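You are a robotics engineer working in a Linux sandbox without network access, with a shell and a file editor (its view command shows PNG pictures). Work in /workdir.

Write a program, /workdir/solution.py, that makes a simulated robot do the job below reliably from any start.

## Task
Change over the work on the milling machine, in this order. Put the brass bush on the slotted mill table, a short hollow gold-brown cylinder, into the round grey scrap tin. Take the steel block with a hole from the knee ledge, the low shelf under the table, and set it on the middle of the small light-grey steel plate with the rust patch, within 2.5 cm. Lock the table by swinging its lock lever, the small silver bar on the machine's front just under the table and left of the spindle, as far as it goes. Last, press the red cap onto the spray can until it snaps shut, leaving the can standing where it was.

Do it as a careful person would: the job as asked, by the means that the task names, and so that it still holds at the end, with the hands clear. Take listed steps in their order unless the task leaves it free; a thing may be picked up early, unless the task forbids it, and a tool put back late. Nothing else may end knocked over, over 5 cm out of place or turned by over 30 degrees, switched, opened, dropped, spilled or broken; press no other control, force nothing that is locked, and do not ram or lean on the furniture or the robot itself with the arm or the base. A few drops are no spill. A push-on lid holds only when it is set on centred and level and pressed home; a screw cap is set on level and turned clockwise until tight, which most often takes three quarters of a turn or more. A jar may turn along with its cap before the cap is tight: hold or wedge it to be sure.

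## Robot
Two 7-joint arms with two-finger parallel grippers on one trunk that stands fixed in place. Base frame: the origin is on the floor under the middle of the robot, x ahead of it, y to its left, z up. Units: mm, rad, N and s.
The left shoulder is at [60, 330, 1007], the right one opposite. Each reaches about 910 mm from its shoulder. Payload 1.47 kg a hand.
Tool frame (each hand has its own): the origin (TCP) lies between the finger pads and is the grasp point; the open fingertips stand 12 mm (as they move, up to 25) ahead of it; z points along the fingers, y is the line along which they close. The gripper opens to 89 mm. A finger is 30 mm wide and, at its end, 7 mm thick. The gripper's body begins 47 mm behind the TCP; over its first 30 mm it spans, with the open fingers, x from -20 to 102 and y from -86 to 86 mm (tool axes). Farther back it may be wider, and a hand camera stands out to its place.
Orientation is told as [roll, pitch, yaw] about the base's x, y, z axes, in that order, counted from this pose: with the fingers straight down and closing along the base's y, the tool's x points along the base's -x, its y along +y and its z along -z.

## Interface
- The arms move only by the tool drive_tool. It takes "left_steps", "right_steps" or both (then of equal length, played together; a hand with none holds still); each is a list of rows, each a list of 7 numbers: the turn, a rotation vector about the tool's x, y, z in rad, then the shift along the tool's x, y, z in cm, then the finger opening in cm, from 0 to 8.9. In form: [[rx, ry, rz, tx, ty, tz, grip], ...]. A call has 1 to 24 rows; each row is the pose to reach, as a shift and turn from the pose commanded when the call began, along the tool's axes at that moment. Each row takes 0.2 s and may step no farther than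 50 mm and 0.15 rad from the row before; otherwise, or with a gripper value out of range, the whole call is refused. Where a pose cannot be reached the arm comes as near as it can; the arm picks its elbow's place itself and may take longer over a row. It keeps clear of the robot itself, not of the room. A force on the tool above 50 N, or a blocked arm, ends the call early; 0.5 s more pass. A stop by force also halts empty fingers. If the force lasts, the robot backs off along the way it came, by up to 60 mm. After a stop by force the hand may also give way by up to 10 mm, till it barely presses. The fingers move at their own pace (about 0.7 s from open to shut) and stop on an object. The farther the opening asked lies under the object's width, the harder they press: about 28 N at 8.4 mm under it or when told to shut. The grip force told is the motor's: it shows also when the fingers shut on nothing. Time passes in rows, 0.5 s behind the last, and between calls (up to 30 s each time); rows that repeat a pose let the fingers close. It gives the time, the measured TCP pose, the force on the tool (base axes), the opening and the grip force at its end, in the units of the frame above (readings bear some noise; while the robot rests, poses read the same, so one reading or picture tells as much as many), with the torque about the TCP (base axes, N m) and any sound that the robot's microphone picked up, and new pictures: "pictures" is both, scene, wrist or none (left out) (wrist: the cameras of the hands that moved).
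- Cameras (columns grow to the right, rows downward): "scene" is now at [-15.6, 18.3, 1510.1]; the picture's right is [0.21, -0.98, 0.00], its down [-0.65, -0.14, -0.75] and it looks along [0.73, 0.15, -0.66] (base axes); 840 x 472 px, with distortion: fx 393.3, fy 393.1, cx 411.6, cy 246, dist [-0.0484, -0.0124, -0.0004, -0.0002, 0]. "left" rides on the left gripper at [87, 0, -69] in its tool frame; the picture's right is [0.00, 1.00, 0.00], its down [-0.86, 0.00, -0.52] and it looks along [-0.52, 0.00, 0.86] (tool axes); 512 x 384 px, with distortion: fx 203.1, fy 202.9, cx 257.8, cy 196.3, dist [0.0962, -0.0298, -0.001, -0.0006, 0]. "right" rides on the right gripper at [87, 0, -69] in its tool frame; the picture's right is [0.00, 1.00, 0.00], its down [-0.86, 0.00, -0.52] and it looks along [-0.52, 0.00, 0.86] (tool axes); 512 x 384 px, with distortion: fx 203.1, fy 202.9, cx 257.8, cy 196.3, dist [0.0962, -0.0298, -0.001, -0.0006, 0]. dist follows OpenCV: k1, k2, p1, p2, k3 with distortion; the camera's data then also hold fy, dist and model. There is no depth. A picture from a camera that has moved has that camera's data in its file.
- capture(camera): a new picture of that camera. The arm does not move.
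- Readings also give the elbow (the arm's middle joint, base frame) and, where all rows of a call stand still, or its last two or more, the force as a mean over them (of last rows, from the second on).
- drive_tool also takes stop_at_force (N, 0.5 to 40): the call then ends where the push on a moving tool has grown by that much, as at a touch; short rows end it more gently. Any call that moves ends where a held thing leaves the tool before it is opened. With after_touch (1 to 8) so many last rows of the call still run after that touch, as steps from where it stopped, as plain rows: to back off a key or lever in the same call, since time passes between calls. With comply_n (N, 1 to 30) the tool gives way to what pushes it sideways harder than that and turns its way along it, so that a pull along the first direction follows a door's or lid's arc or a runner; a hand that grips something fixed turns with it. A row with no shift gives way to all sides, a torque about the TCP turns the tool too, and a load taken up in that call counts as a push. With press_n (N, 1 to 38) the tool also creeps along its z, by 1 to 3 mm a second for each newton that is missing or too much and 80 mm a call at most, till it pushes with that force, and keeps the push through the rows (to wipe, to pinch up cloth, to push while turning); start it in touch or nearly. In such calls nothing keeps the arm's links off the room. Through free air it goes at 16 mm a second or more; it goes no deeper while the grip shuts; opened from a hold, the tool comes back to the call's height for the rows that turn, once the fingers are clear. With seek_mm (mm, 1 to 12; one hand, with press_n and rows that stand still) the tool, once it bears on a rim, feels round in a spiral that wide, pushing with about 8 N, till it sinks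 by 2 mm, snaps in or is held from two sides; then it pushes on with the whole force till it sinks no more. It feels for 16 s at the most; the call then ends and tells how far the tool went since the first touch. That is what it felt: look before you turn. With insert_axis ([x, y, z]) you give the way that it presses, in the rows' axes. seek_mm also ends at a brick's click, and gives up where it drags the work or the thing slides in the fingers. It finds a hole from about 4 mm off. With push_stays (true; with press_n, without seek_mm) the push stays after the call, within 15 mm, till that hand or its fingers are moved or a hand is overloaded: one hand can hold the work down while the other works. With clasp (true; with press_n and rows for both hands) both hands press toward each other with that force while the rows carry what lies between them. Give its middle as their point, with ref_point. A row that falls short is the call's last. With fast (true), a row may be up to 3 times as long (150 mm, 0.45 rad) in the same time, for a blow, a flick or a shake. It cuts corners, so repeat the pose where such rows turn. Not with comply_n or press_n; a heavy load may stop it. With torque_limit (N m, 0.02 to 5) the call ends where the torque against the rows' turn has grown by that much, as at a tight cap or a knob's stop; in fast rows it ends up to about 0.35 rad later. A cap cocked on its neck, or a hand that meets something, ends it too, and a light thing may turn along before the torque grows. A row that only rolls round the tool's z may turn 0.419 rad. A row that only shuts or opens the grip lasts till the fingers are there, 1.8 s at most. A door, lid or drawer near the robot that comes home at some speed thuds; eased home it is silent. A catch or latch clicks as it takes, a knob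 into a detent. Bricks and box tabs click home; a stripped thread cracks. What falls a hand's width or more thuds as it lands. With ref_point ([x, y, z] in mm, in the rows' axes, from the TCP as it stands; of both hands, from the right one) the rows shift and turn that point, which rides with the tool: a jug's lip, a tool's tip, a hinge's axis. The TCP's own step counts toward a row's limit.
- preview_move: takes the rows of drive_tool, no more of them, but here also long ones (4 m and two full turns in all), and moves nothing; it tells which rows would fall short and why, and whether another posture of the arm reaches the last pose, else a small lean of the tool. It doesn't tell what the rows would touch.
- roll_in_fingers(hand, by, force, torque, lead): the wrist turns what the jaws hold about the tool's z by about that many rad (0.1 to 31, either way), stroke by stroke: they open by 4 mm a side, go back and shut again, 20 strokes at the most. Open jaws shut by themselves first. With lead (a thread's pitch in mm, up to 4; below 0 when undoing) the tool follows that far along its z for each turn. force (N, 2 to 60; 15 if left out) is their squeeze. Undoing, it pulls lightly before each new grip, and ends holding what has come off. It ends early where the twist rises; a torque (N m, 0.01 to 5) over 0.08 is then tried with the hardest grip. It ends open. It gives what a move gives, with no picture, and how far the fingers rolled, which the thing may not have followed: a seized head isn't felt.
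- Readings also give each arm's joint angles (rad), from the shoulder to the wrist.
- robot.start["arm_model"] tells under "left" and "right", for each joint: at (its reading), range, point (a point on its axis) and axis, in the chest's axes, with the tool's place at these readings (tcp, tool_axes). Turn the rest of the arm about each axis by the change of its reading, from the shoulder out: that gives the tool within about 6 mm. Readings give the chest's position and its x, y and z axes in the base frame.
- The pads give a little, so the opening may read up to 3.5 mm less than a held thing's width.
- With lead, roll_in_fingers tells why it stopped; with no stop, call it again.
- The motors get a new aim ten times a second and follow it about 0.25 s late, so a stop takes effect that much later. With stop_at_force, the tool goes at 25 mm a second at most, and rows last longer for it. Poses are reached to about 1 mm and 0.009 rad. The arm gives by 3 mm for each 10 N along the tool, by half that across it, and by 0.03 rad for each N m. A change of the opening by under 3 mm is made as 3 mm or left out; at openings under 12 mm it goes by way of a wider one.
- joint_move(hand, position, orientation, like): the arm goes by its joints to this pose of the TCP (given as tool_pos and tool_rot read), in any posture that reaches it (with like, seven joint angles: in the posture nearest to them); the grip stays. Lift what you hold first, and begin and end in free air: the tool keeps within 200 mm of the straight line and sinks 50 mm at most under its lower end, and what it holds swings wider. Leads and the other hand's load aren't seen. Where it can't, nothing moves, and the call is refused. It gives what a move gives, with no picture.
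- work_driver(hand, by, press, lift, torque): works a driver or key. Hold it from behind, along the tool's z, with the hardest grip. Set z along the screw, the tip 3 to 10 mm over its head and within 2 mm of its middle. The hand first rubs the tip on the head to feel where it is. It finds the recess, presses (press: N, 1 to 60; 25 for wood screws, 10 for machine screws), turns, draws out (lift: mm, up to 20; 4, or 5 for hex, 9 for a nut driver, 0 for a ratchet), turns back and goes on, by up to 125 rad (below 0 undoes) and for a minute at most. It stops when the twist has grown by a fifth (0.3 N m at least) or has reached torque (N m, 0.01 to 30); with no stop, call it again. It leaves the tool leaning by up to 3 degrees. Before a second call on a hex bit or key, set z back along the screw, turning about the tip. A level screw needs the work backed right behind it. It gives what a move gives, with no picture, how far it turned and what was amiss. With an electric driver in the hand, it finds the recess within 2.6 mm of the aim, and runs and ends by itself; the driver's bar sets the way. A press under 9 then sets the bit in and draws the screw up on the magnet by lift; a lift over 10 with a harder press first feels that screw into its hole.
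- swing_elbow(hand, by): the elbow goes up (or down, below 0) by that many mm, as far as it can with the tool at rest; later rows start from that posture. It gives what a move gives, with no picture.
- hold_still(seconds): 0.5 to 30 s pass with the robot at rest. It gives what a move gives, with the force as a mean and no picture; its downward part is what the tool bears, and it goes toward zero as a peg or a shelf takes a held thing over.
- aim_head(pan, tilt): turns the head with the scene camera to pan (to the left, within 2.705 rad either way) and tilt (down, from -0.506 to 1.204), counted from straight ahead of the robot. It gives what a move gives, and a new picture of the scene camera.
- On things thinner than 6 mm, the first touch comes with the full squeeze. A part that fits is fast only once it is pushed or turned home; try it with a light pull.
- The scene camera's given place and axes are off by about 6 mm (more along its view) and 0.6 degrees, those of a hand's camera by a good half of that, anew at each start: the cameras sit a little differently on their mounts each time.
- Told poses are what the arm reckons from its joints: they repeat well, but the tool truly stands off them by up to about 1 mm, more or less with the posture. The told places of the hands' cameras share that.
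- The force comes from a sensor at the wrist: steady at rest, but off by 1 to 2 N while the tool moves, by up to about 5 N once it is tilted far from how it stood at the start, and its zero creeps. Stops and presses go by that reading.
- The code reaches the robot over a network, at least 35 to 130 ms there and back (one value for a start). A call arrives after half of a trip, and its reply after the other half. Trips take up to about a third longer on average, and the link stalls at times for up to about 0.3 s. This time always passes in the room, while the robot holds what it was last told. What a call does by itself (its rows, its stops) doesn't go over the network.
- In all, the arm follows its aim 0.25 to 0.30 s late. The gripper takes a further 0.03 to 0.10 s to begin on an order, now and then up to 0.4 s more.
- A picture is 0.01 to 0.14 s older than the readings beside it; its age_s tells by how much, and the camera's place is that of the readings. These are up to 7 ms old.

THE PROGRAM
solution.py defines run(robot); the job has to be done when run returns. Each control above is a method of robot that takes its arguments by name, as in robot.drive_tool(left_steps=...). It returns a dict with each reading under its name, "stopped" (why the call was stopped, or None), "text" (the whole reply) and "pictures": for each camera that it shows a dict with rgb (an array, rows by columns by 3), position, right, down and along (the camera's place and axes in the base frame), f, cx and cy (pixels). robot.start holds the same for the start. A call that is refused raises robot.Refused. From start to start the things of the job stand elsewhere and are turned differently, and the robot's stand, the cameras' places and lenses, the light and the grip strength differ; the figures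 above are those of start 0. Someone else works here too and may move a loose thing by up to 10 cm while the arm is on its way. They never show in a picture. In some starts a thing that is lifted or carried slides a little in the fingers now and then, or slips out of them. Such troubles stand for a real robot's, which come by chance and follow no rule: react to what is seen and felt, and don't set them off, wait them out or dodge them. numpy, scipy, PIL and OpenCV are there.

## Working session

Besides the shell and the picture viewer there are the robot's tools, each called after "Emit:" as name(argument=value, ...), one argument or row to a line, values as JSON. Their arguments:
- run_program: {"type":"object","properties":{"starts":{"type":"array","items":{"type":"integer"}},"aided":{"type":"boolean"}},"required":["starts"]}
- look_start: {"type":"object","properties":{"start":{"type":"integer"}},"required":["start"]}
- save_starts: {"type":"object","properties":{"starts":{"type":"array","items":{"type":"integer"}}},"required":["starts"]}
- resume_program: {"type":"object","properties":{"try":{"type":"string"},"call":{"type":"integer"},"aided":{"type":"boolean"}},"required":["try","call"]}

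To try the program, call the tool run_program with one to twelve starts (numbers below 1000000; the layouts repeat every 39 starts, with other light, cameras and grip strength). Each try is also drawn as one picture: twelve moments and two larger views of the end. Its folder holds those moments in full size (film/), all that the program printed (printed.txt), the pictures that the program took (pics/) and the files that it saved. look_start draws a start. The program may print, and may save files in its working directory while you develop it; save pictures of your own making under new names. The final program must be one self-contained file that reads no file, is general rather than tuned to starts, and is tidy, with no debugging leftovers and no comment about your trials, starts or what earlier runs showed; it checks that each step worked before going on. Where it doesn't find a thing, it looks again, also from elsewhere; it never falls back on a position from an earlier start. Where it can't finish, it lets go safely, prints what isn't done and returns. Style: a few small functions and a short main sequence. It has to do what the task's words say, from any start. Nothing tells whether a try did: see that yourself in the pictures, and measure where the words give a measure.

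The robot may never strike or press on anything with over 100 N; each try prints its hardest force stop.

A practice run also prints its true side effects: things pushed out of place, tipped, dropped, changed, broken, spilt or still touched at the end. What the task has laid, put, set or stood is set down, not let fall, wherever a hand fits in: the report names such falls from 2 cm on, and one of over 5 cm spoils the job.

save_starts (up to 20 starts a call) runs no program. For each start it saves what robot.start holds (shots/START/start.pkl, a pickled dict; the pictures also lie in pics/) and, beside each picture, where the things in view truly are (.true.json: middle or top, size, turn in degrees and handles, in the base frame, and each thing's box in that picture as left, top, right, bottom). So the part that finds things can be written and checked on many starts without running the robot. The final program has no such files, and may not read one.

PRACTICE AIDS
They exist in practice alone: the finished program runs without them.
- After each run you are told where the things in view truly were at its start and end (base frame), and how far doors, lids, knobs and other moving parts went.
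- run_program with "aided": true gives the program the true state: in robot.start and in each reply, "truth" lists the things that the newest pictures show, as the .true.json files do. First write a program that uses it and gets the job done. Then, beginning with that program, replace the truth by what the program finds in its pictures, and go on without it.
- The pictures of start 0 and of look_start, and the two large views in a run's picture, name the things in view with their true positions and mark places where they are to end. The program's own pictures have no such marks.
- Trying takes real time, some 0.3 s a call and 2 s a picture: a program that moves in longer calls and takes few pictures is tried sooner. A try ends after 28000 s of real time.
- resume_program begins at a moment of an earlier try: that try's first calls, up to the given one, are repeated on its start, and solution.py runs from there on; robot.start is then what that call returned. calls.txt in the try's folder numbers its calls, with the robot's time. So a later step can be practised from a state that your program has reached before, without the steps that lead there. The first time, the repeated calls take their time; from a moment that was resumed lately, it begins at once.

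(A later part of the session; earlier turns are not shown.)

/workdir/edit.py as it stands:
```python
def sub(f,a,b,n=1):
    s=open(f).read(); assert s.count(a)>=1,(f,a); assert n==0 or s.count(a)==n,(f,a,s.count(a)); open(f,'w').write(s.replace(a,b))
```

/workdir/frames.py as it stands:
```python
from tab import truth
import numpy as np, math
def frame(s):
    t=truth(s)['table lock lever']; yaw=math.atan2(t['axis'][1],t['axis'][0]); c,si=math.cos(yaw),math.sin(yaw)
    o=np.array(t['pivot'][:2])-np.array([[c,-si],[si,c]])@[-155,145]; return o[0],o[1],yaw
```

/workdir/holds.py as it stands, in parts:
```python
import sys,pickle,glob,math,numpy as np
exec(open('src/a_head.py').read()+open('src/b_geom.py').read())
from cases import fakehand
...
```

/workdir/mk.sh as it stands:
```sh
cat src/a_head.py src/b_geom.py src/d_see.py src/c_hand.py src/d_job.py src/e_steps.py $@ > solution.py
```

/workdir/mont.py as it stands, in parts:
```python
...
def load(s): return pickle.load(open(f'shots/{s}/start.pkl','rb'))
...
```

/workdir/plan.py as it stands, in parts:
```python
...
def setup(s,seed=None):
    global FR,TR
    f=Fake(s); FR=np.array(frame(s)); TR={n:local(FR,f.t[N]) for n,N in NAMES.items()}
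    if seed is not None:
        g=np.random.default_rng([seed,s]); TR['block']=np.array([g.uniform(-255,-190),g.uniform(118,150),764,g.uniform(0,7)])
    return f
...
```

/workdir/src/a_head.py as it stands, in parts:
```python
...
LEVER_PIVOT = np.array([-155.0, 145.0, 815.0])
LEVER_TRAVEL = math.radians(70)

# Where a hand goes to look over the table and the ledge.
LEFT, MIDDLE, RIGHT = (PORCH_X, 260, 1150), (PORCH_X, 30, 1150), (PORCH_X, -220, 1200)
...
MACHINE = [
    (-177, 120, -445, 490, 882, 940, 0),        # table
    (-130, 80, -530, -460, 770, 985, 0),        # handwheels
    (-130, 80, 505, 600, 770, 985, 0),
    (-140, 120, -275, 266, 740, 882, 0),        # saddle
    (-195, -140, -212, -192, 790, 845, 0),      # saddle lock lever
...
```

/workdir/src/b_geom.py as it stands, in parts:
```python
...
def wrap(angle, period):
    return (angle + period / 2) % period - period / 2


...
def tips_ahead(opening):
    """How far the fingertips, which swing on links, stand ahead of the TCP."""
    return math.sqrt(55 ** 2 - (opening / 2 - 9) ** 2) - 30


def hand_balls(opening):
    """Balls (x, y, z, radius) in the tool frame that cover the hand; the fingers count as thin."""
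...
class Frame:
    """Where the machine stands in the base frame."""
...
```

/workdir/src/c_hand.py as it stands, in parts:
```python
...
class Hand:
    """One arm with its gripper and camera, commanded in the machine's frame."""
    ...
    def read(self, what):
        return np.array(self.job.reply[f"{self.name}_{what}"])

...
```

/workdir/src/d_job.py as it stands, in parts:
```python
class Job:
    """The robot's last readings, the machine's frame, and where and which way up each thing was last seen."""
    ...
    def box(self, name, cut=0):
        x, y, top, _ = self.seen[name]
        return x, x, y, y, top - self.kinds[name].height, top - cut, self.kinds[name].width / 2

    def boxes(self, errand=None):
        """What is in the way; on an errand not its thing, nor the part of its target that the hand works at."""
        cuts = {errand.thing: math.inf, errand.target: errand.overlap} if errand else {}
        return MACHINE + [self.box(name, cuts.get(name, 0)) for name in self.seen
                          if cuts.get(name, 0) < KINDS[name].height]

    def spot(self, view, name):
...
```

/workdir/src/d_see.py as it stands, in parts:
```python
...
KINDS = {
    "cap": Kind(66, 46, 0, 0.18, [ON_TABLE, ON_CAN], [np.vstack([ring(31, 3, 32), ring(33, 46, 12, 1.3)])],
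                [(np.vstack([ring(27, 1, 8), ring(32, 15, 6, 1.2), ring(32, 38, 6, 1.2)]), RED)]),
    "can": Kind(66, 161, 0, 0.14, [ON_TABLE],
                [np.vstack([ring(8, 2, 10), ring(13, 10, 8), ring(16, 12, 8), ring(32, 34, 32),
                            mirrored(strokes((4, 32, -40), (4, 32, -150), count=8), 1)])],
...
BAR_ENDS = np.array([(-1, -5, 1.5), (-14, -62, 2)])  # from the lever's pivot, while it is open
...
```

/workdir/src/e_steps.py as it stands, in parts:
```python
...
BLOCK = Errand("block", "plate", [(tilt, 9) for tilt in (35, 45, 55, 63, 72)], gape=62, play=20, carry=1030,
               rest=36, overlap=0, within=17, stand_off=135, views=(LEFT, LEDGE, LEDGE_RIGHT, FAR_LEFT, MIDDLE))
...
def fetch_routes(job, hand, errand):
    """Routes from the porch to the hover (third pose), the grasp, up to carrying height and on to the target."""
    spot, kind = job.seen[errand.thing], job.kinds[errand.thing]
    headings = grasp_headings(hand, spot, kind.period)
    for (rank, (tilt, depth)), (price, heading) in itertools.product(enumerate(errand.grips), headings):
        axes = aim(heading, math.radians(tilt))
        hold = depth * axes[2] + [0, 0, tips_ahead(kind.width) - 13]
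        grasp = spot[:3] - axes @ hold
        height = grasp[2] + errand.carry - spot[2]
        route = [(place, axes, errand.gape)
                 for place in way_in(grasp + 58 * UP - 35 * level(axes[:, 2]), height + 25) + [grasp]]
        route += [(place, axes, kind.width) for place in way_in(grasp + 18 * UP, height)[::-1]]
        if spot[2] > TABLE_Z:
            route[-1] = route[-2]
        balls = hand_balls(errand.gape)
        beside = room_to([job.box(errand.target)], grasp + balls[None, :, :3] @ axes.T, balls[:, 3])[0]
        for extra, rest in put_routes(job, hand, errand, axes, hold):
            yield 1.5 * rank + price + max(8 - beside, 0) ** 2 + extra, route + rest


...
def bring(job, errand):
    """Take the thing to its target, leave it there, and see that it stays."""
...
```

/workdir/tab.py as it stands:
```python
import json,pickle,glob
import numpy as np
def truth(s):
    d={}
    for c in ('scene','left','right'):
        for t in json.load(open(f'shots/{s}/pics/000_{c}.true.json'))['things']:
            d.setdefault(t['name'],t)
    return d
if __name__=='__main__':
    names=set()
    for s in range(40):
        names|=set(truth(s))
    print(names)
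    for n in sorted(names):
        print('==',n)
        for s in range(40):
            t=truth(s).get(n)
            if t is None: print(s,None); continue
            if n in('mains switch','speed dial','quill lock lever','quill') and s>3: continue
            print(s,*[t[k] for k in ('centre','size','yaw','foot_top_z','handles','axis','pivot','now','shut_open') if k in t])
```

View /workdir/v/a.png

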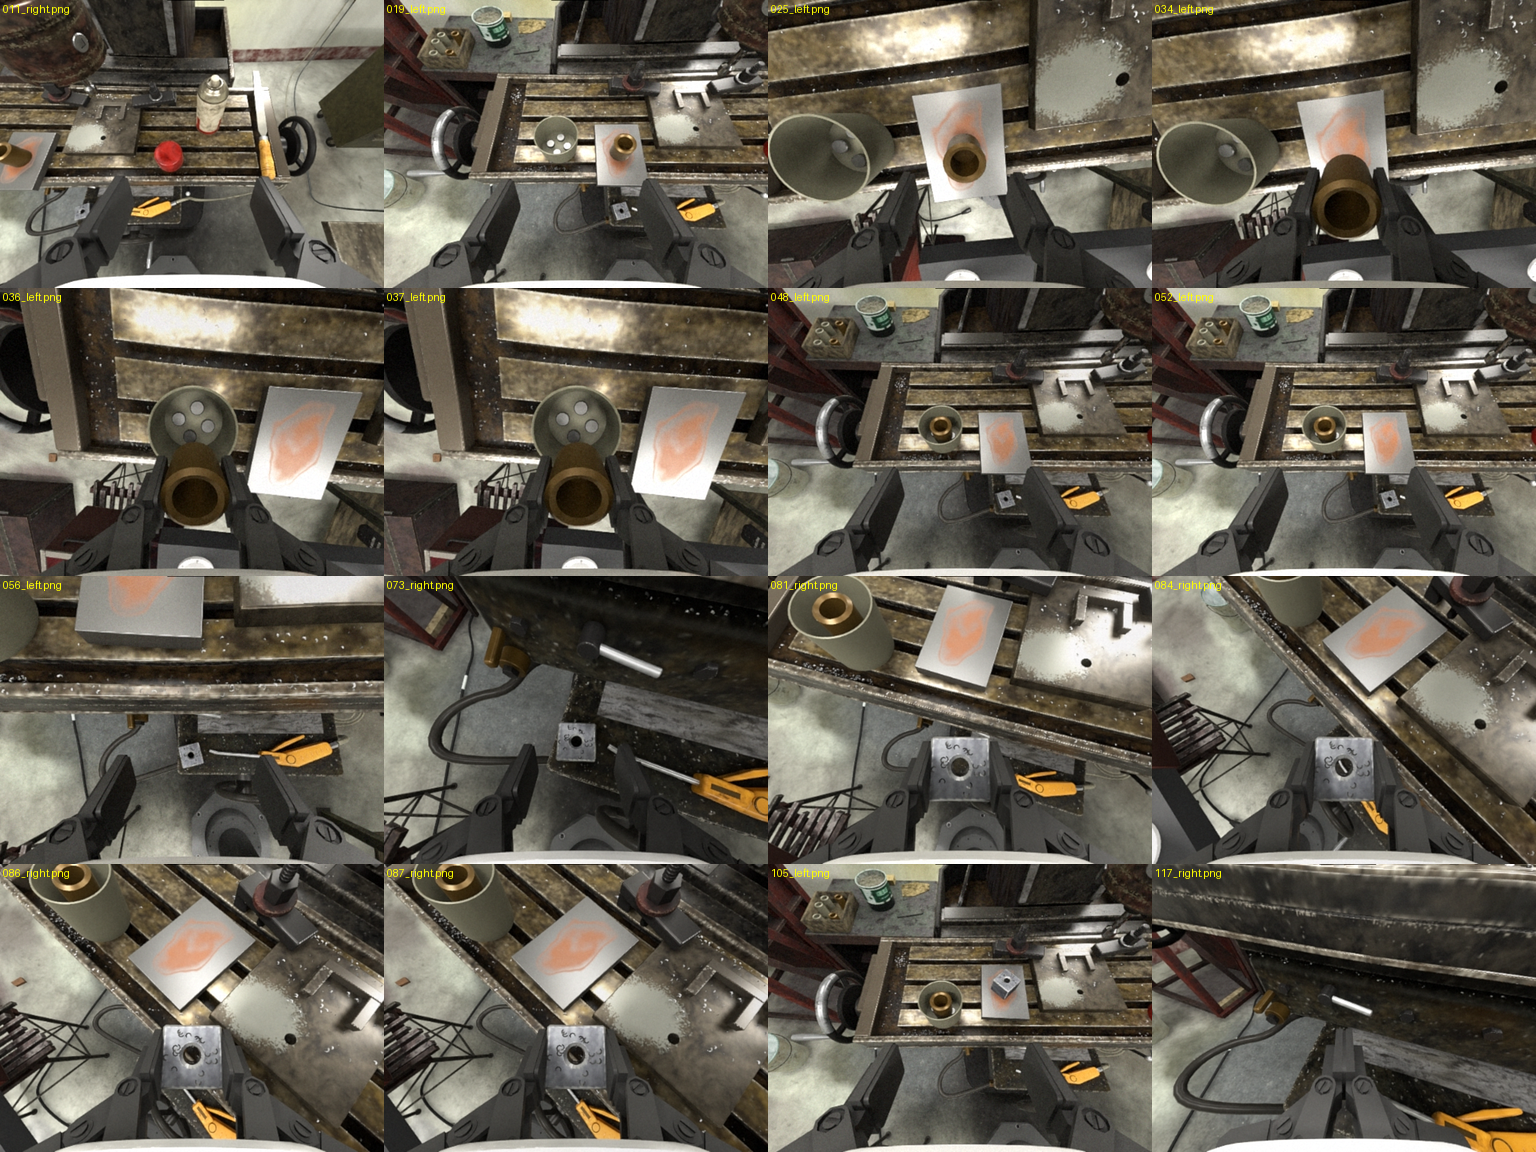

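View /workdir/v/b.png

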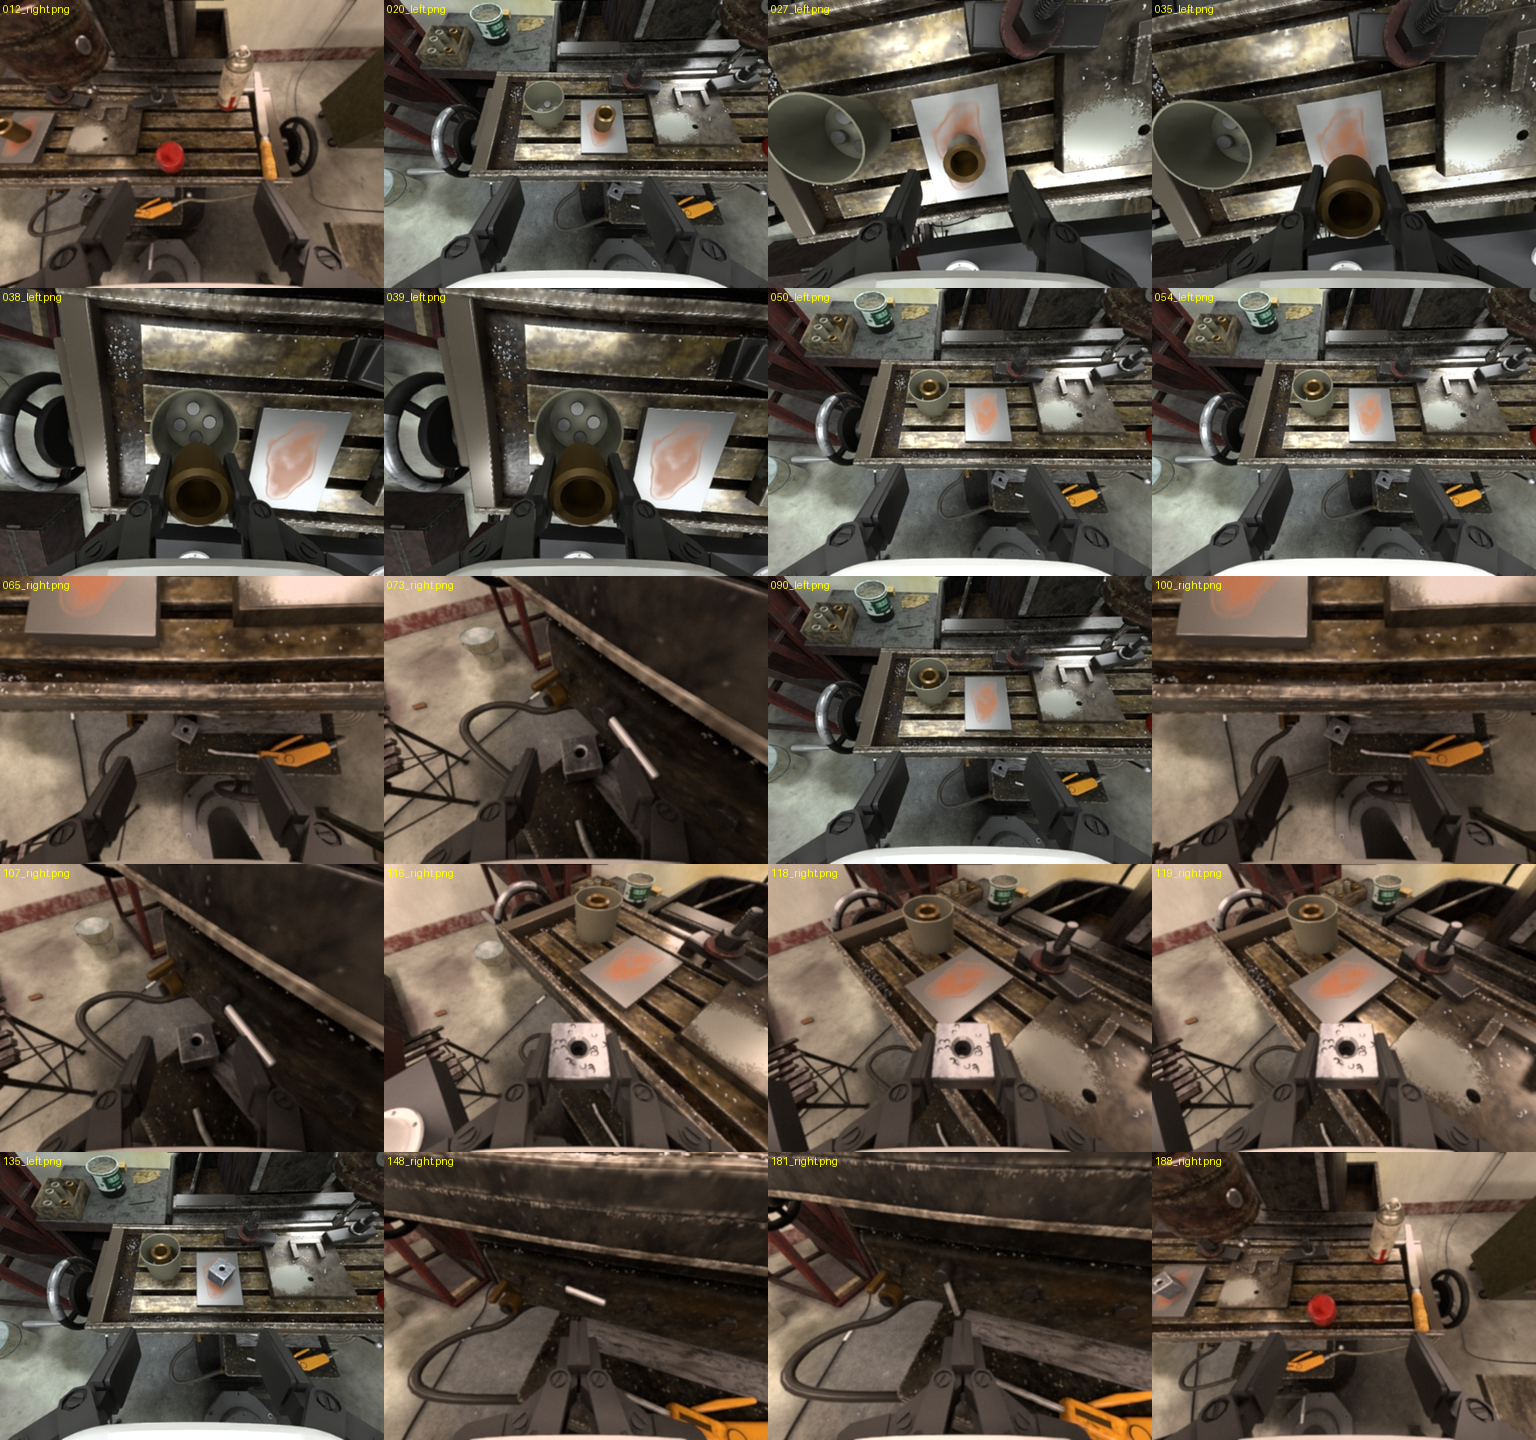

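View /workdir/v/caps.png

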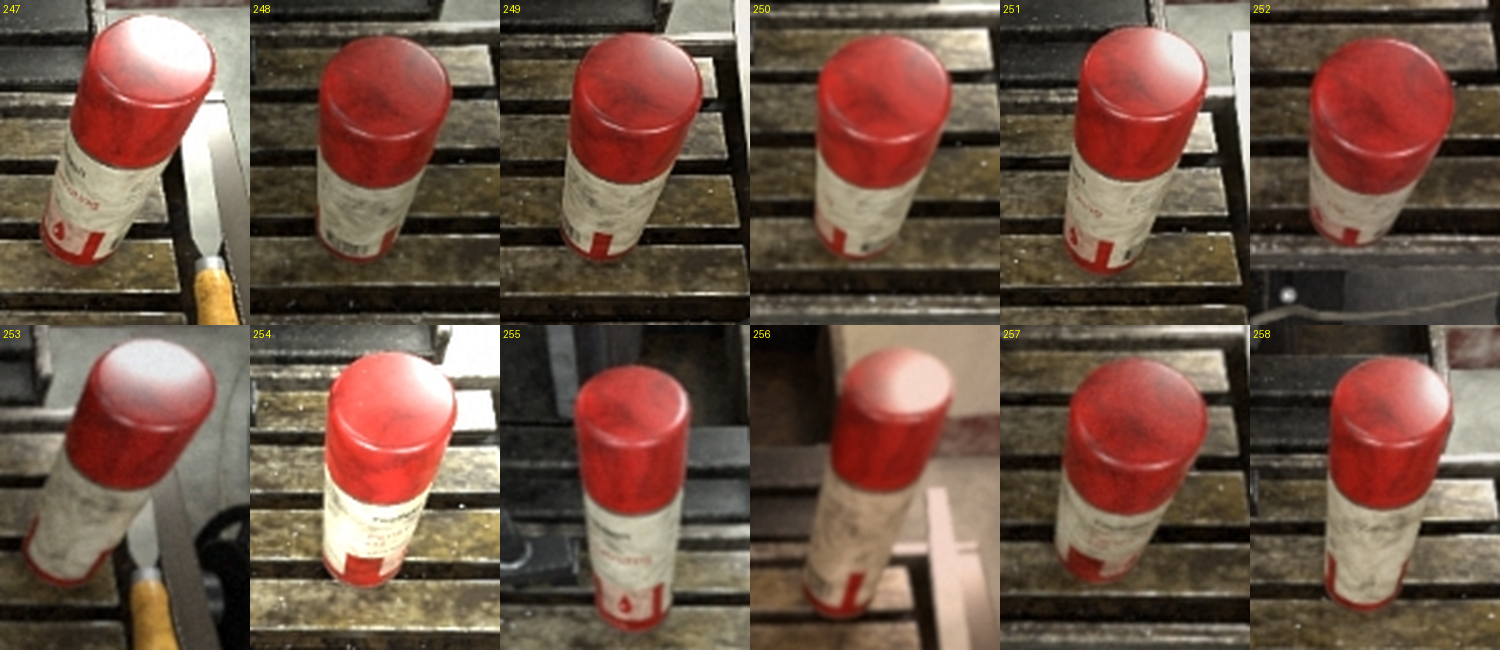

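```bash
cd /workdir && cat plan.py && cat dev/log.py | head -70 && sed -n 50,70p runs/031_start256/calls.txt | tr '\n' ';' && cat runs/031_start256/pics/073_right.json
```

```text
"offline planning check on the kinematic stand-in: python plan.py '<starts>' [jitter seed]"
import sys,time,io,multiprocessing as mp
exec(''.join(open(f'src/{n}.py').read() for n in('a_head','b_geom','d_see','c_hand','d_job','e_steps')))
TUMBLED={}
from fake import Fake
from frames import frame
from cases import local,NAMES
calibrate=lambda *a:(np.zeros(3),0); View=lambda *a:None; Hand.view=lambda s:s
def find_machine(v): return Frame(*FR),1
def find(hand,kind):
    n=[k for k in KINDS if KINDS[k] is kind][0]; T=TR[n]
    return T.copy(),float(abs(T[1]-hand.place[1])<260 and (T[2]<900)==(hand.place[2]<1000 and hand.place[0]<-180 and hand.place[2]<970) and not(n=='can' and TR['cap'][2]>1100))
def hold_of(h,e): return e.grips[0][1]*h.axes[2]+[0,0,tips_ahead(KINDS[e.thing].width)-13]
_lower=lower
def lower(job,hand,errand):
    try: _lower(job,hand,errand)
    except Failed as e:
        if 'come to rest' not in str(e): raise
    hand.move(hand.place+20*UP); job.heard='snap' if errand is CAP else ''
    TR[errand.thing]=TR[errand.target]+[0,0,errand.rest,0]
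    print(errand.thing,hand.name[0],'%.0f'%np.degrees(np.arccos(-hand.axes[2,2])),end='; ')
push_home=lambda *a,**k:None
_g=Hand.grip
def g2(s,o): _g(s,o); return 59 if s.place[1]<0 and s.place[2]>900 else 42
Hand.grip=g2
see_lever=lambda h:(LEVER_PIVOT,1.22)
ATTEMPTS=2
_c=costs
def costs(hand,o,j,b):
    p=_c(hand,o,j,b)
    if len(o)>20 and len(o[0][1])>1 and len({tuple(x) for x in j})>1: print('<%s %.0f>'%(hand.name[0],p.min()),end='')
    return p
def setup(s,seed=None):
    global FR,TR
    f=Fake(s); FR=np.array(frame(s)); TR={n:local(FR,f.t[N]) for n,N in NAMES.items()}
    if seed is not None:
        g=np.random.default_rng([seed,s]); TR['block']=np.array([g.uniform(-255,-190),g.uniform(118,150),764,g.uniform(0,7)])
    return f
def one(a):
    out=io.StringIO(); t=time.time(); f=setup(*a); b=TR['block'].copy()
    with contextlib.redirect_stdout(out): run(f)
    return f'{a[0]} ({FR[0]:.0f},{FR[1]:.0f}) blk {b[0]:.0f},{b[1]:.0f},{np.degrees(wrap(b[3],np.pi/2)):.0f}: '+out.getvalue().replace('\n',' | ')+f' {time.time()-t:.0f}s'
if __name__=='__main__':
    with mp.Pool(2) as P:
        for r in P.imap(one,[(s,int(sys.argv[2]) if len(sys.argv)>2 else None) for s in eval(sys.argv[1])]): print(r,flush=True)


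import pickle,inspect
NAMES=dict(bush='blind bush',tin='scrap tin',block='half-chamfered steel block',plate='steel plate',cap='lid',can='penetrating oil can',lever='table lock lever')
LOG=[]; ALL={}; FR=[]
def things(rep):
    t=rep.get('truth') or []; return {x['name']:x for x in (t['things'] if isinstance(t,dict) else t)}
def log(job,tag,rep):
    now=things(rep); ALL.update(now)
    if not FR and 'table lock lever' in ALL:
        t=ALL['table lock lever']; yaw=math.atan2(t['axis'][1],t['axis'][0]); o=np.array(t['pivot'])-about_z(yaw)@LEVER_PIVOT; FR.extend((o[0],o[1],yaw))
    for cam,p in rep['pictures'].items():
        q={k:v for k,v in p.items() if k!='rgb'}; q['png']=cv2.imencode('.png',p['rgb'])[1]
        LOG.append(dict(tag=tag,cam=cam,pic=q,frame=tuple(FR),used=(*job.frame.origin[:2],job.frame.yaw),now=now,all=dict(ALL),rep={k:v for k,v in job.reply.items() if k not in('pictures','truth','text')},prior=dict(job.seen),found=[]))
    pickle.dump(LOG,open('log.pkl','wb'))
def view(self):
    if not LOG: log(self.job,'start',self.robot.start)
    rep=self.robot.capture(camera=self.name); f=inspect.currentframe().f_back
    if f.f_code.co_name=='views': f=f.f_back
    n=f.f_code.co_name
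    log(self.job,{'look':lambda:'look '+f.f_locals['name'],'hold_of':lambda:'held '+f.f_locals['errand'].thing,'see_lever':lambda:'lever'}.get(n,lambda:n)(),rep)
    return View(rep["pictures"][self.name], self.job.frame, self.axes @ self.eye_error, self.cast)
Hand.view=view
def kindname(k):
    for n in KINDS:
        for i,q in enumerate([KINDS[n],*TUMBLED.get(n,[])]):
            if q is k: return n+(str(i) if i else '')
def wrapf(fn,label):
    def g(*a):
        r=fn(*a); LOG[-1]['found'].append((label or kindname(a[1]),*r)); pickle.dump(LOG,open('log.pkl','wb')); return r
    return g
find=wrapf(find,None); find_held=wrapf(find_held,None); find_lever=wrapf(find_lever,'lever')
50 99.5 s drive_tool;51 99.6 s capture;52 105.2 s joint_move;53 107.1 s joint_move;54 109.0 s drive_tool;55 112.2 s drive_tool;56 113.2 s drive_tool;57 113.3 s capture;58 115.1 s drive_tool;59 116.3 s drive_tool;60 117.3 s drive_tool;61 120.8 s drive_tool;62 122.6 s joint_move;63 124.3 s joint_move;64 125.9 s joint_move;65 127.5 s joint_move;66 130.0 s joint_move;67 131.7 s joint_move;68 133.4 s joint_move;69 135.1 s joint_move;70 136.5 s drive_tool;{"position": [398.6, 124.6, 926.2], "right": [0.7881, -0.6155, 0.0019], "down": [-0.5231, -0.6715, -0.5248], "along": [0.3243, 0.4126, -0.8513], "f": 203.1, "cx": 257.8, "cy": 196.3, "fy": 202.9, "dist": [0.0962, -0.0298, -0.001, -0.0006, 0], "model": "radial", "age_s": 0.049}
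```

```bash
cd /workdir && export OMP_NUM_THREADS=1 && cat fake.py | head -60 && python - <<'E'
import json
t=json.load(open('shots/0/pics/000_scene.true.json')) if __import__('os').path.exists('shots/0/pics/000_scene.true.json') else None
print([x for x in (t['things'] if isinstance(t,dict) else t) if 'table lock' in x['name']])
E
```

```text
"kinematic stand-in for the robot (no contacts)"
import pickle,numpy as np,kin
from scipy.spatial.transform import Rotation as Rot
from tab import truth
def full_truth(s):
    t=truth(s)
    if 'lid' not in t:
        p=np.array(t['table lock lever']['pivot']); t['lid']=dict(name='lid',centre=list(p+[35,-305,148]),foot_top_z=[940,985],yaw=0)
    return t
class Fake:
    class Refused(Exception): pass
    def __init__(f,s):
        f.start=pickle.load(open(f'shots/{s}/start.pkl','rb')); f.t=full_truth(s); f.start['truth']=list(f.t.values())
        f.arm={h:kin.Arm(f.start,h) for h in('left','right')}; f.q={h:f.arm[h].at.copy() for h in f.arm}; f.w={h:89. for h in f.arm}
    def rep(f):
        r=dict(stopped=None,text='',truth=list(f.t.values()),clock=0,pictures={})
        for h in f.arm:
            p,R,_,_=f.arm[h].fk(f.q[h]); r[h+'_tool_pos']=p.tolist(); r[h+'_tool_rot']=Rot.from_matrix(R@kin.R0).as_euler('xyz').tolist()
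            r[h+'_joint angles']=f.q[h].tolist(); r[h+'_ft_force']=[0,0,0]; r[h+'_moment']=[0,0,0]; r[h+'_gripper_width']=f.w[h]; r[h+'_finger_force']=0
        return r
    def drive_tool(f,left_steps=None,right_steps=None,**k):
        for h,rows in(('left',left_steps),('right',right_steps)):
            if rows:
                p,R,_,_=f.arm[h].fk(f.q[h])
                for r in rows:
                    f.q[h],_=f.arm[h].ik(p+R@np.array(r[3:6])*10,R@Rot.from_rotvec(r[:3]).as_matrix(),f.q[h],it=10); f.w[h]=r[6]*10
        return f.rep()
    def joint_move(f,hand,position,orientation,like):
        f.q[hand],_=f.arm[hand].ik(np.array(position),kin.rmat(orientation),like); return f.rep()
    def capture(f,camera): return f.rep()
    def aim_head(f,pan,tilt): return f.rep()
[{'name': 'table lock lever', 'centre': [570.0, 165.0, 815.0], 'handles': [[561.0, 130.0, 815.0]], 'moves': 'turns', 'axis': [1.0, 0.0, 0.0], 'pivot': [570.0, 175.0, 815.0], 'now': 0.0, 'shut_open': [0.0, 70.0], 'box': [393, 292, 423, 308]}]
```

```bash
cd /workdir && export OMP_NUM_THREADS=1 && cat > plev.py <<'E'
"gap between the hand and the open lock lever on the planned block route"
import sys
src=open('plan.py').read().split("def one(a)")[0]
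exec(src)
def hand_pts(opening):
    half,tip=opening/2,tips_ahead(opening); P=[]
    for side in(1,-1):
        for z in np.arange(0,42,3):
            th=7+1.4*min(z,34)/34
            for x in np.arange(-15,16,3):
                for y in(0,th/2,th): P.append((x,side*(half+y),tip-z,0))
    B=hand_balls(opening); return np.vstack([P,B[B[:,3]>0]])
bar=np.linspace(LEVER_PIVOT+BAR_ENDS[0],LEVER_PIVOT+BAR_ENDS[1],40)
hub=np.linspace(LEVER_PIVOT+[15,0,0],LEVER_PIVOT+[-6,0,0],10)
def gap(p,R,op):
    B=hand_pts(op); C=p+B[:,:3]@R.T
    g=[np.linalg.norm(C[:,None]-L,axis=2).min(1)-B[:,3]-r for L,r in((bar,4.5),(hub,10))]
    g=np.minimum(*g); return g.min(),B[g.argmin()]
GAPS=[]; ON=[0]
_d=Hand.drive
def d(s,poses,**k):
    if ON[0]:
        for p,R in poses:
            if p[2]<900: GAPS.append((*gap(p,R,s.opening or 42),p,np.degrees(np.arccos(-R[2,2])),np.arctan2(R[1,2],R[0,2])))
    return _d(s,poses,**k)
Hand.drive=d
def one(a):
    out=io.StringIO(); f=setup(*a); b=TR['block'].copy(); GAPS.clear()
    job=Job(f); job.frame=Frame(*FR); job.seen={k:v.copy() for k,v in TR.items()}; job.seen.pop('lever',0); job.seen.pop('bush'); ON[0]=1
    with contextlib.redirect_stdout(out):
        try: bring(job,BLOCK)
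        except Failed as e: print('FAIL',e)
    g=min(GAPS,key=lambda g:g[0]) if GAPS else (99,[0]*4,0,0,0)
    return f'{a[0]} blk {b[0]:.0f},{b[1]:.0f},{np.degrees(wrap(b[3],np.pi/2)):.0f} gap {g[0]:.0f} r{g[1][3]:.0f} tilt {g[3]:.0f} head {g[4]:.2f} '+out.getvalue().replace('\n',' | ')
if __name__=='__main__':
    with mp.Pool(2) as P:
        for r in P.imap(one,[(s,int(sys.argv[2]) if len(sys.argv)>2 else None) for s in eval(sys.argv[1])]): print(r,flush=True)
E
time python plev.py 'range(39)'
```

```text
0 blk -216,140,-25 gap 30 r0 tilt 55 head -0.44 <l 9><r 12>block l 55; 
1 blk -206,144,-45 gap 15 r18 tilt 55 head 0.79 <l 9><r 5>block r 55; 
2 blk -233,135,14 gap 34 r0 tilt 45 head 0.24 <l 4><r 4>block l 45; 
3 blk -200,141,-32 gap 5 r18 tilt 63 head 1.01 <l 16><r 7>block r 63; 
4 blk -233,135,14 gap 34 r0 tilt 45 head 0.24 <l 4><r 6>block l 45; 
5 blk -189,144,-38 gap 19 r0 tilt 72 head -0.66 <l 9><r 19>block l 72; 
6 blk -191,136,2 gap 26 r0 tilt 63 head 0.03 <l 7><r 8>block l 63; 
7 blk -239,139,8 gap 37 r0 tilt 45 head 0.14 <l 4><r 6>block l 45; 
8 blk -233,135,14 gap 34 r0 tilt 45 head 0.24 <l 4><r 6>block l 45; 
9 blk -210,143,2 gap 40 r0 tilt 55 head 0.03 <l 11><r 7>block r 55; 
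10 blk -233,135,14 gap 34 r0 tilt 45 head 0.24 <l 5><r 4>block r 45; 
11 blk -233,135,14 gap 34 r0 tilt 45 head 0.24 <l 4><r 8>block l 45; 
12 blk -193,140,-27 gap 22 r0 tilt 63 head -0.47 <l 13><r 19>block l 63; 
13 blk -233,135,14 gap 34 r0 tilt 45 head 0.24 <l 4><r 4>block l 45; 
14 blk -183,143,33 gap 5 r0 tilt 72 head 0.58 <l 17><r 16>block r 72; 
15 blk -201,145,15 gap 30 r0 tilt 55 head 0.26 <l 9><r 7>block r 55; 
16 blk -205,142,-9 gap 35 r0 tilt 55 head -0.16 <l 8><r 8>block r 55; 
17 blk -233,135,14 gap 34 r0 tilt 45 head 0.24 <l 8><r 5>block r 45; 
18 blk -220,145,-25 gap 6 r18 tilt 55 head 1.13 <l 17><r 12>block r 55; 
19 blk -189,144,-33 gap -0 r0 tilt 63 head 0.99 <l 31><r 26>block r 72; 
20 blk -233,135,14 gap 34 r0 tilt 45 head 0.24 <l 5><r 5>block r 45; 
21 blk -233,135,14 gap 34 r0 tilt 45 head 0.24 <l 4><r 4>block l 45; 
22 blk -184,143,-28 gap -3 r0 tilt 72 head 0.88 <l 40><r inf>block l 72; 
23 blk -246,137,6 gap 38 r0 tilt 45 head 0.10 <l 4><r 17>block l 45; 
24 blk -233,135,14 gap 34 r0 tilt 45 head 0.24 <l 6><r 5>block r 45; 
25 blk -222,147,12 gap 35 r0 tilt 45 head 0.21 <l 8><r 8>block l 45; 
26 blk -233,135,14 gap 34 r0 tilt 45 head 0.24 <l 6><r 8>block l 45; 
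27 blk -202,138,10 gap 32 r0 tilt 55 head 0.17 <l 15><r 8>block r 55; 
28 blk -233,135,14 gap 34 r0 tilt 45 head 0.24 <l 4><r 8>block l 45; 
29 blk -233,135,14 gap 34 r0 tilt 45 head 0.24 <l 4><r 4>block l 45; 
30 blk -233,135,14 gap 34 r0 tilt 45 head 0.24 <l 4><r 8>block l 45; 
31 blk -233,135,14 gap 34 r0 tilt 45 head 0.24 <l 4><r 10>block l 45; 
32 blk -188,139,5 gap 24 r0 tilt 63 head 0.09 <l 27><r 10>block r 63; 
33 blk -190,138,9 gap 24 r0 tilt 63 head 0.16 <l 19><r 10>block r 63; 
34 blk -233,135,14 gap 34 r0 tilt 45 head 0.24 <l 5><r 10>block l 45; 
35 blk -193,138,-6 gap 26 r0 tilt 63 head -0.10 <l 6><r 9>block l 63; 
36 blk -257,141,2 gap 40 r0 tilt 45 head 0.03 <l 9><r 5>block r 45; 
37 blk -233,135,14 gap 34 r0 tilt 45 head 0.24 <l 5><r 5>block r 45; 
38 blk -233,135,14 gap 34 r0 tilt 45 head 0.24 <l 5><r 5>block r 45; 
real	1m3.423s
user	1m58.325s
sys	0m4.401s
```

```bash
cd /workdir && export OMP_NUM_THREADS=1 && rm -rf src_v4 && cp -r src src_v4 && cat edit.py && python - <<'E'
from edit import sub
sub('src/a_head.py','''LEVER_TRAVEL = math.radians(70)
''','''LEVER_TRAVEL = math.radians(70)
LEVER_BOX = (-165, -150, 86, 148, 805, 828, 10)  # round the open lever
''')
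sub('src/c_hand.py','''        """What is in the way; on an errand not its thing, nor the part of its target that the hand works at."""
        cuts = {errand.thing: math.inf, errand.target: errand.overlap} if errand else {}
        return MACHINE + [self.box(name, cuts.get(name, 0)) for name in self.seen
                          if cuts.get(name, 0) < KINDS[name].height]
''','''        """What is in the way; on an errand also the lever, but not its thing, nor the top of its target."""
        cuts = {errand.thing: math.inf, errand.target: errand.overlap} if errand else {}
        things = [self.box(name, cuts.get(name, 0)) for name in self.seen if cuts.get(name, 0) < KINDS[name].height]
        return MACHINE + things + ([LEVER_BOX] if errand else [])
''')
E
python plev.py '[0,1,3,5,6,12,14,15,18,19,22,27,32,33,35]'
```

```text
def sub(f,a,b,n=1):
    s=open(f).read(); assert s.count(a)>=1,(f,a); assert n==0 or s.count(a)==n,(f,a,s.count(a)); open(f,'w').write(s.replace(a,b))
0 blk -216,140,-25 gap 30 r0 tilt 55 head -0.44 <l 9><r 12>block l 55; 
1 blk -206,144,-45 gap 15 r18 tilt 55 head 0.79 <l 9><r 5>block r 55; 
3 blk -200,141,-32 gap 5 r18 tilt 63 head 1.01 <l 16><r 7>block r 63; 
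5 blk -189,144,-38 gap 19 r0 tilt 72 head -0.66 <l 9><r 19>block l 72; 
6 blk -191,136,2 gap 26 r0 tilt 63 head 0.03 <l 7><r 8>block l 63; 
12 blk -193,140,-27 gap 22 r0 tilt 63 head -0.47 <l 13><r 19>block l 63; 
14 blk -183,143,33 gap 5 r0 tilt 72 head 0.58 <l 17><r 16>block r 72; 
15 blk -201,145,15 gap 30 r0 tilt 55 head 0.26 <l 9><r 7>block r 55; 
18 blk -220,145,-25 gap 6 r18 tilt 55 head 1.13 <l 17><r 12>block r 55; 
19 blk -189,144,-33 gap -0 r0 tilt 63 head 0.99 <l 31><r 26>block r 72; 
22 blk -184,143,-28 gap -3 r0 tilt 72 head 0.88 <l 40><r inf>block l 72; 
27 blk -202,138,10 gap 32 r0 tilt 55 head 0.17 <l 15><r 8>block r 55; 
32 blk -188,139,5 gap 24 r0 tilt 63 head 0.09 <l 27><r 10>block r 63; 
33 blk -190,138,9 gap 24 r0 tilt 63 head 0.16 <l 19><r 10>block r 63; 
35 blk -193,138,-6 gap 26 r0 tilt 63 head -0.10 <l 6><r 9>block l 63; Traceback (most recent call last):
  File "<stdin>", line 6, in <module>
  File "/workdir/edit.py", line 2, in sub
    s=open(f).read(); assert s.count(a)>=1,(f,a); assert n==0 or s.count(a)==n,(f,a,s.count(a)); open(f,'w').write(s.replace(a,b))
                             ^^^^^^^^^^^^^
AssertionError: ('src/c_hand.py', '        """What is in the way; on an errand not its thing, nor the part of its target that the hand works at."""\n        cuts = {errand.thing: math.inf, errand.target: errand.overlap} if errand else {}\n        return MACHINE + [self.box(name, cuts.get(name, 0)) for name in self.seen\n                          if cuts.get(name, 0) < KINDS[name].height]\n')
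```

```bash
cd /workdir && export OMP_NUM_THREADS=1 && grep -ln "What is in the way" src/*.py && python - <<'E'
from edit import sub
sub('src/d_job.py','''        """What is in the way; on an errand not its thing, nor the part of its target that the hand works at."""
        cuts = {errand.thing: math.inf, errand.target: errand.overlap} if errand else {}
        return MACHINE + [self.box(name, cuts.get(name, 0)) for name in self.seen
                          if cuts.get(name, 0) < KINDS[name].height]
''','''        """What is in the way; on an errand also the lever, but not its thing, nor the top of its target."""
        cuts = {errand.thing: math.inf, errand.target: errand.overlap} if errand else {}
        things = [self.box(name, cuts.get(name, 0)) for name in self.seen if cuts.get(name, 0) < KINDS[name].height]
        return MACHINE + things + ([LEVER_BOX] if errand else [])
''')
E
python plev.py '[0,1,3,5,6,12,14,15,18,19,22,27,32,33,35]'
```

```text
src/d_job.py
0 blk -216,140,-25 gap 30 r0 tilt 55 head -0.44 <l 9><r 15>block l 55; 
1 blk -206,144,-45 gap 21 r0 tilt 72 head 0.79 <l 9><r 8>block r 72; 
3 blk -200,141,-32 gap 13 r0 tilt 72 head 0.81 <l 31><r 24>block r 72; 
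5 blk -189,144,-38 gap 19 r0 tilt 72 head -0.66 <l 9><r 20>block l 72; 
6 blk -191,136,2 gap 26 r0 tilt 63 head 0.03 <l 7><r 8>block l 63; 
12 blk -193,140,-27 gap 22 r0 tilt 63 head -0.47 <l 13><r 29>block l 63; 
14 blk -183,143,33 gap 17 r0 tilt 72 head -0.79 <l 25><r 28>block l 72; 
15 blk -201,145,15 gap 30 r0 tilt 55 head 0.26 <l 9><r 7>block r 55; 
18 blk -220,145,-25 gap 24 r18 tilt 63 head 0.93 <l 22><r 13>block r 63; 
19 blk -189,144,-33 gap 23 r0 tilt 63 head -0.38 <l 34><r inf>block l 63; 
22 blk -184,143,-28 gap 99 r0 tilt 0 head 0.00 <l inf><r inf>FAIL neither hand has a free way there | 
27 blk -202,138,10 gap 32 r0 tilt 55 head 0.17 <l 15><r 8>block r 55; 
32 blk -188,139,5 gap 24 r0 tilt 63 head 0.09 <l 27><r 10>block r 63; 
33 blk -190,138,9 gap 24 r0 tilt 63 head 0.16 <l 19><r 10>block r 63; 
35 blk -193,138,-6 gap 26 r0 tilt 63 head -0.10 <l 6><r 9>block l 63; 
```

```bash
cd /workdir && export OMP_NUM_THREADS=1 && cp src/e_steps.py /tmp/e.py && cp src/d_job.py /tmp/d.py && grep -n "58 \* UP" src/*.py && f=$(grep -l "58 \* UP" src/*.py) && cp $f /tmp/orig.py && for v in "36 45" "36 60" "45 65"; do set -- $v; cp /tmp/orig.py $f; sed -i "s/grasp + 58 \* UP - 35 \* level/grasp + $1 * UP - $2 * level/" $f; echo "== $v"; python plev.py '[1,3,12,14,18,19,22,27,32,33]'; done; cp /tmp/orig.py $f
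```

```text
src/e_steps.py:100:                 for place in way_in(grasp + 58 * UP - 35 * level(axes[:, 2]), height + 25) + [grasp]]
== 36 45
1 blk -206,144,-45 gap 25 r18 tilt 72 head 0.79 <l 9><r 8>block r 72; 
3 blk -200,141,-32 gap 20 r18 tilt 72 head 0.81 <l 35><r 24>block r 72; 
12 blk -193,140,-27 gap 22 r0 tilt 63 head -0.47 <l 13><r 29>block l 63; 
14 blk -183,143,33 gap 20 r18 tilt 63 head 0.38 <l 25><r 19>block r 63; 
18 blk -220,145,-25 gap 24 r18 tilt 63 head 0.93 <l 22><r 13>block r 63; 
19 blk -189,144,-33 gap 23 r0 tilt 63 head -0.38 <l 38><r 44>block l 63; 
22 blk -184,143,-28 gap 99 r0 tilt 0 head 0.00 <l inf><r inf>FAIL neither hand has a free way there | 
27 blk -202,138,10 gap 34 r0 tilt 55 head 0.17 <l 15><r 8>block r 55; 
32 blk -188,139,5 gap 27 r0 tilt 63 head 0.09 <l 27><r 10>block r 63; 
33 blk -190,138,9 gap 27 r0 tilt 63 head 0.16 <l 19><r 10>block r 63; 
== 36 60
1 blk -206,144,-45 gap 25 r18 tilt 72 head 0.79 <l 9><r 8>block r 72; 
3 blk -200,141,-32 gap 20 r18 tilt 72 head 0.81 <l 35><r 24>block r 72; 
12 blk -193,140,-27 gap 22 r0 tilt 63 head -0.47 <l 14><r 29>block l 63; 
14 blk -183,143,33 gap 20 r18 tilt 63 head 0.38 <l 25><r 19>block r 63; 
18 blk -220,145,-25 gap 24 r18 tilt 63 head 0.93 <l 22><r 13>block r 63; 
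19 blk -189,144,-33 gap 21 r0 tilt 63 head -0.58 <l 41><r 44>block l 63; 
22 blk -184,143,-28 gap 99 r0 tilt 0 head 0.00 <l inf><r inf>FAIL neither hand has a free way there | 
27 blk -202,138,10 gap 34 r0 tilt 55 head 0.17 <l 15><r 8>block r 55; 
32 blk -188,139,5 gap 27 r0 tilt 63 head 0.09 <l 27><r 10>block r 63; 
33 blk -190,138,9 gap 27 r0 tilt 63 head 0.16 <l 19><r 10>block r 63; 
== 45 65
1 blk -206,144,-45 gap 25 r18 tilt 72 head 0.79 <l 9><r 8>block r 72; 
3 blk -200,141,-32 gap 20 r18 tilt 72 head 0.81 <l 35><r 24>block r 72; 
12 blk -193,140,-27 gap 22 r0 tilt 63 head -0.47 <l 14><r 29>block l 63; 
14 blk -183,143,33 gap 20 r18 tilt 63 head 0.38 <l 25><r 19>block r 63; 
18 blk -220,145,-25 gap 24 r18 tilt 63 head 0.93 <l 22><r 13>block r 63; 
19 blk -189,144,-33 gap 21 r0 tilt 63 head -0.58 <l 41><r 44>block l 63; 
22 blk -184,143,-28 gap 99 r0 tilt 0 head 0.00 <l inf><r inf>FAIL neither hand has a free way there | 
27 blk -202,138,10 gap 34 r0 tilt 55 head 0.17 <l 15><r 8>block r 55; 
32 blk -188,139,5 gap 27 r0 tilt 63 head 0.09 <l 28><r 10>block r 63; 
33 blk -190,138,9 gap 27 r0 tilt 63 head 0.16 <l 19><r 10>block r 63; 
```

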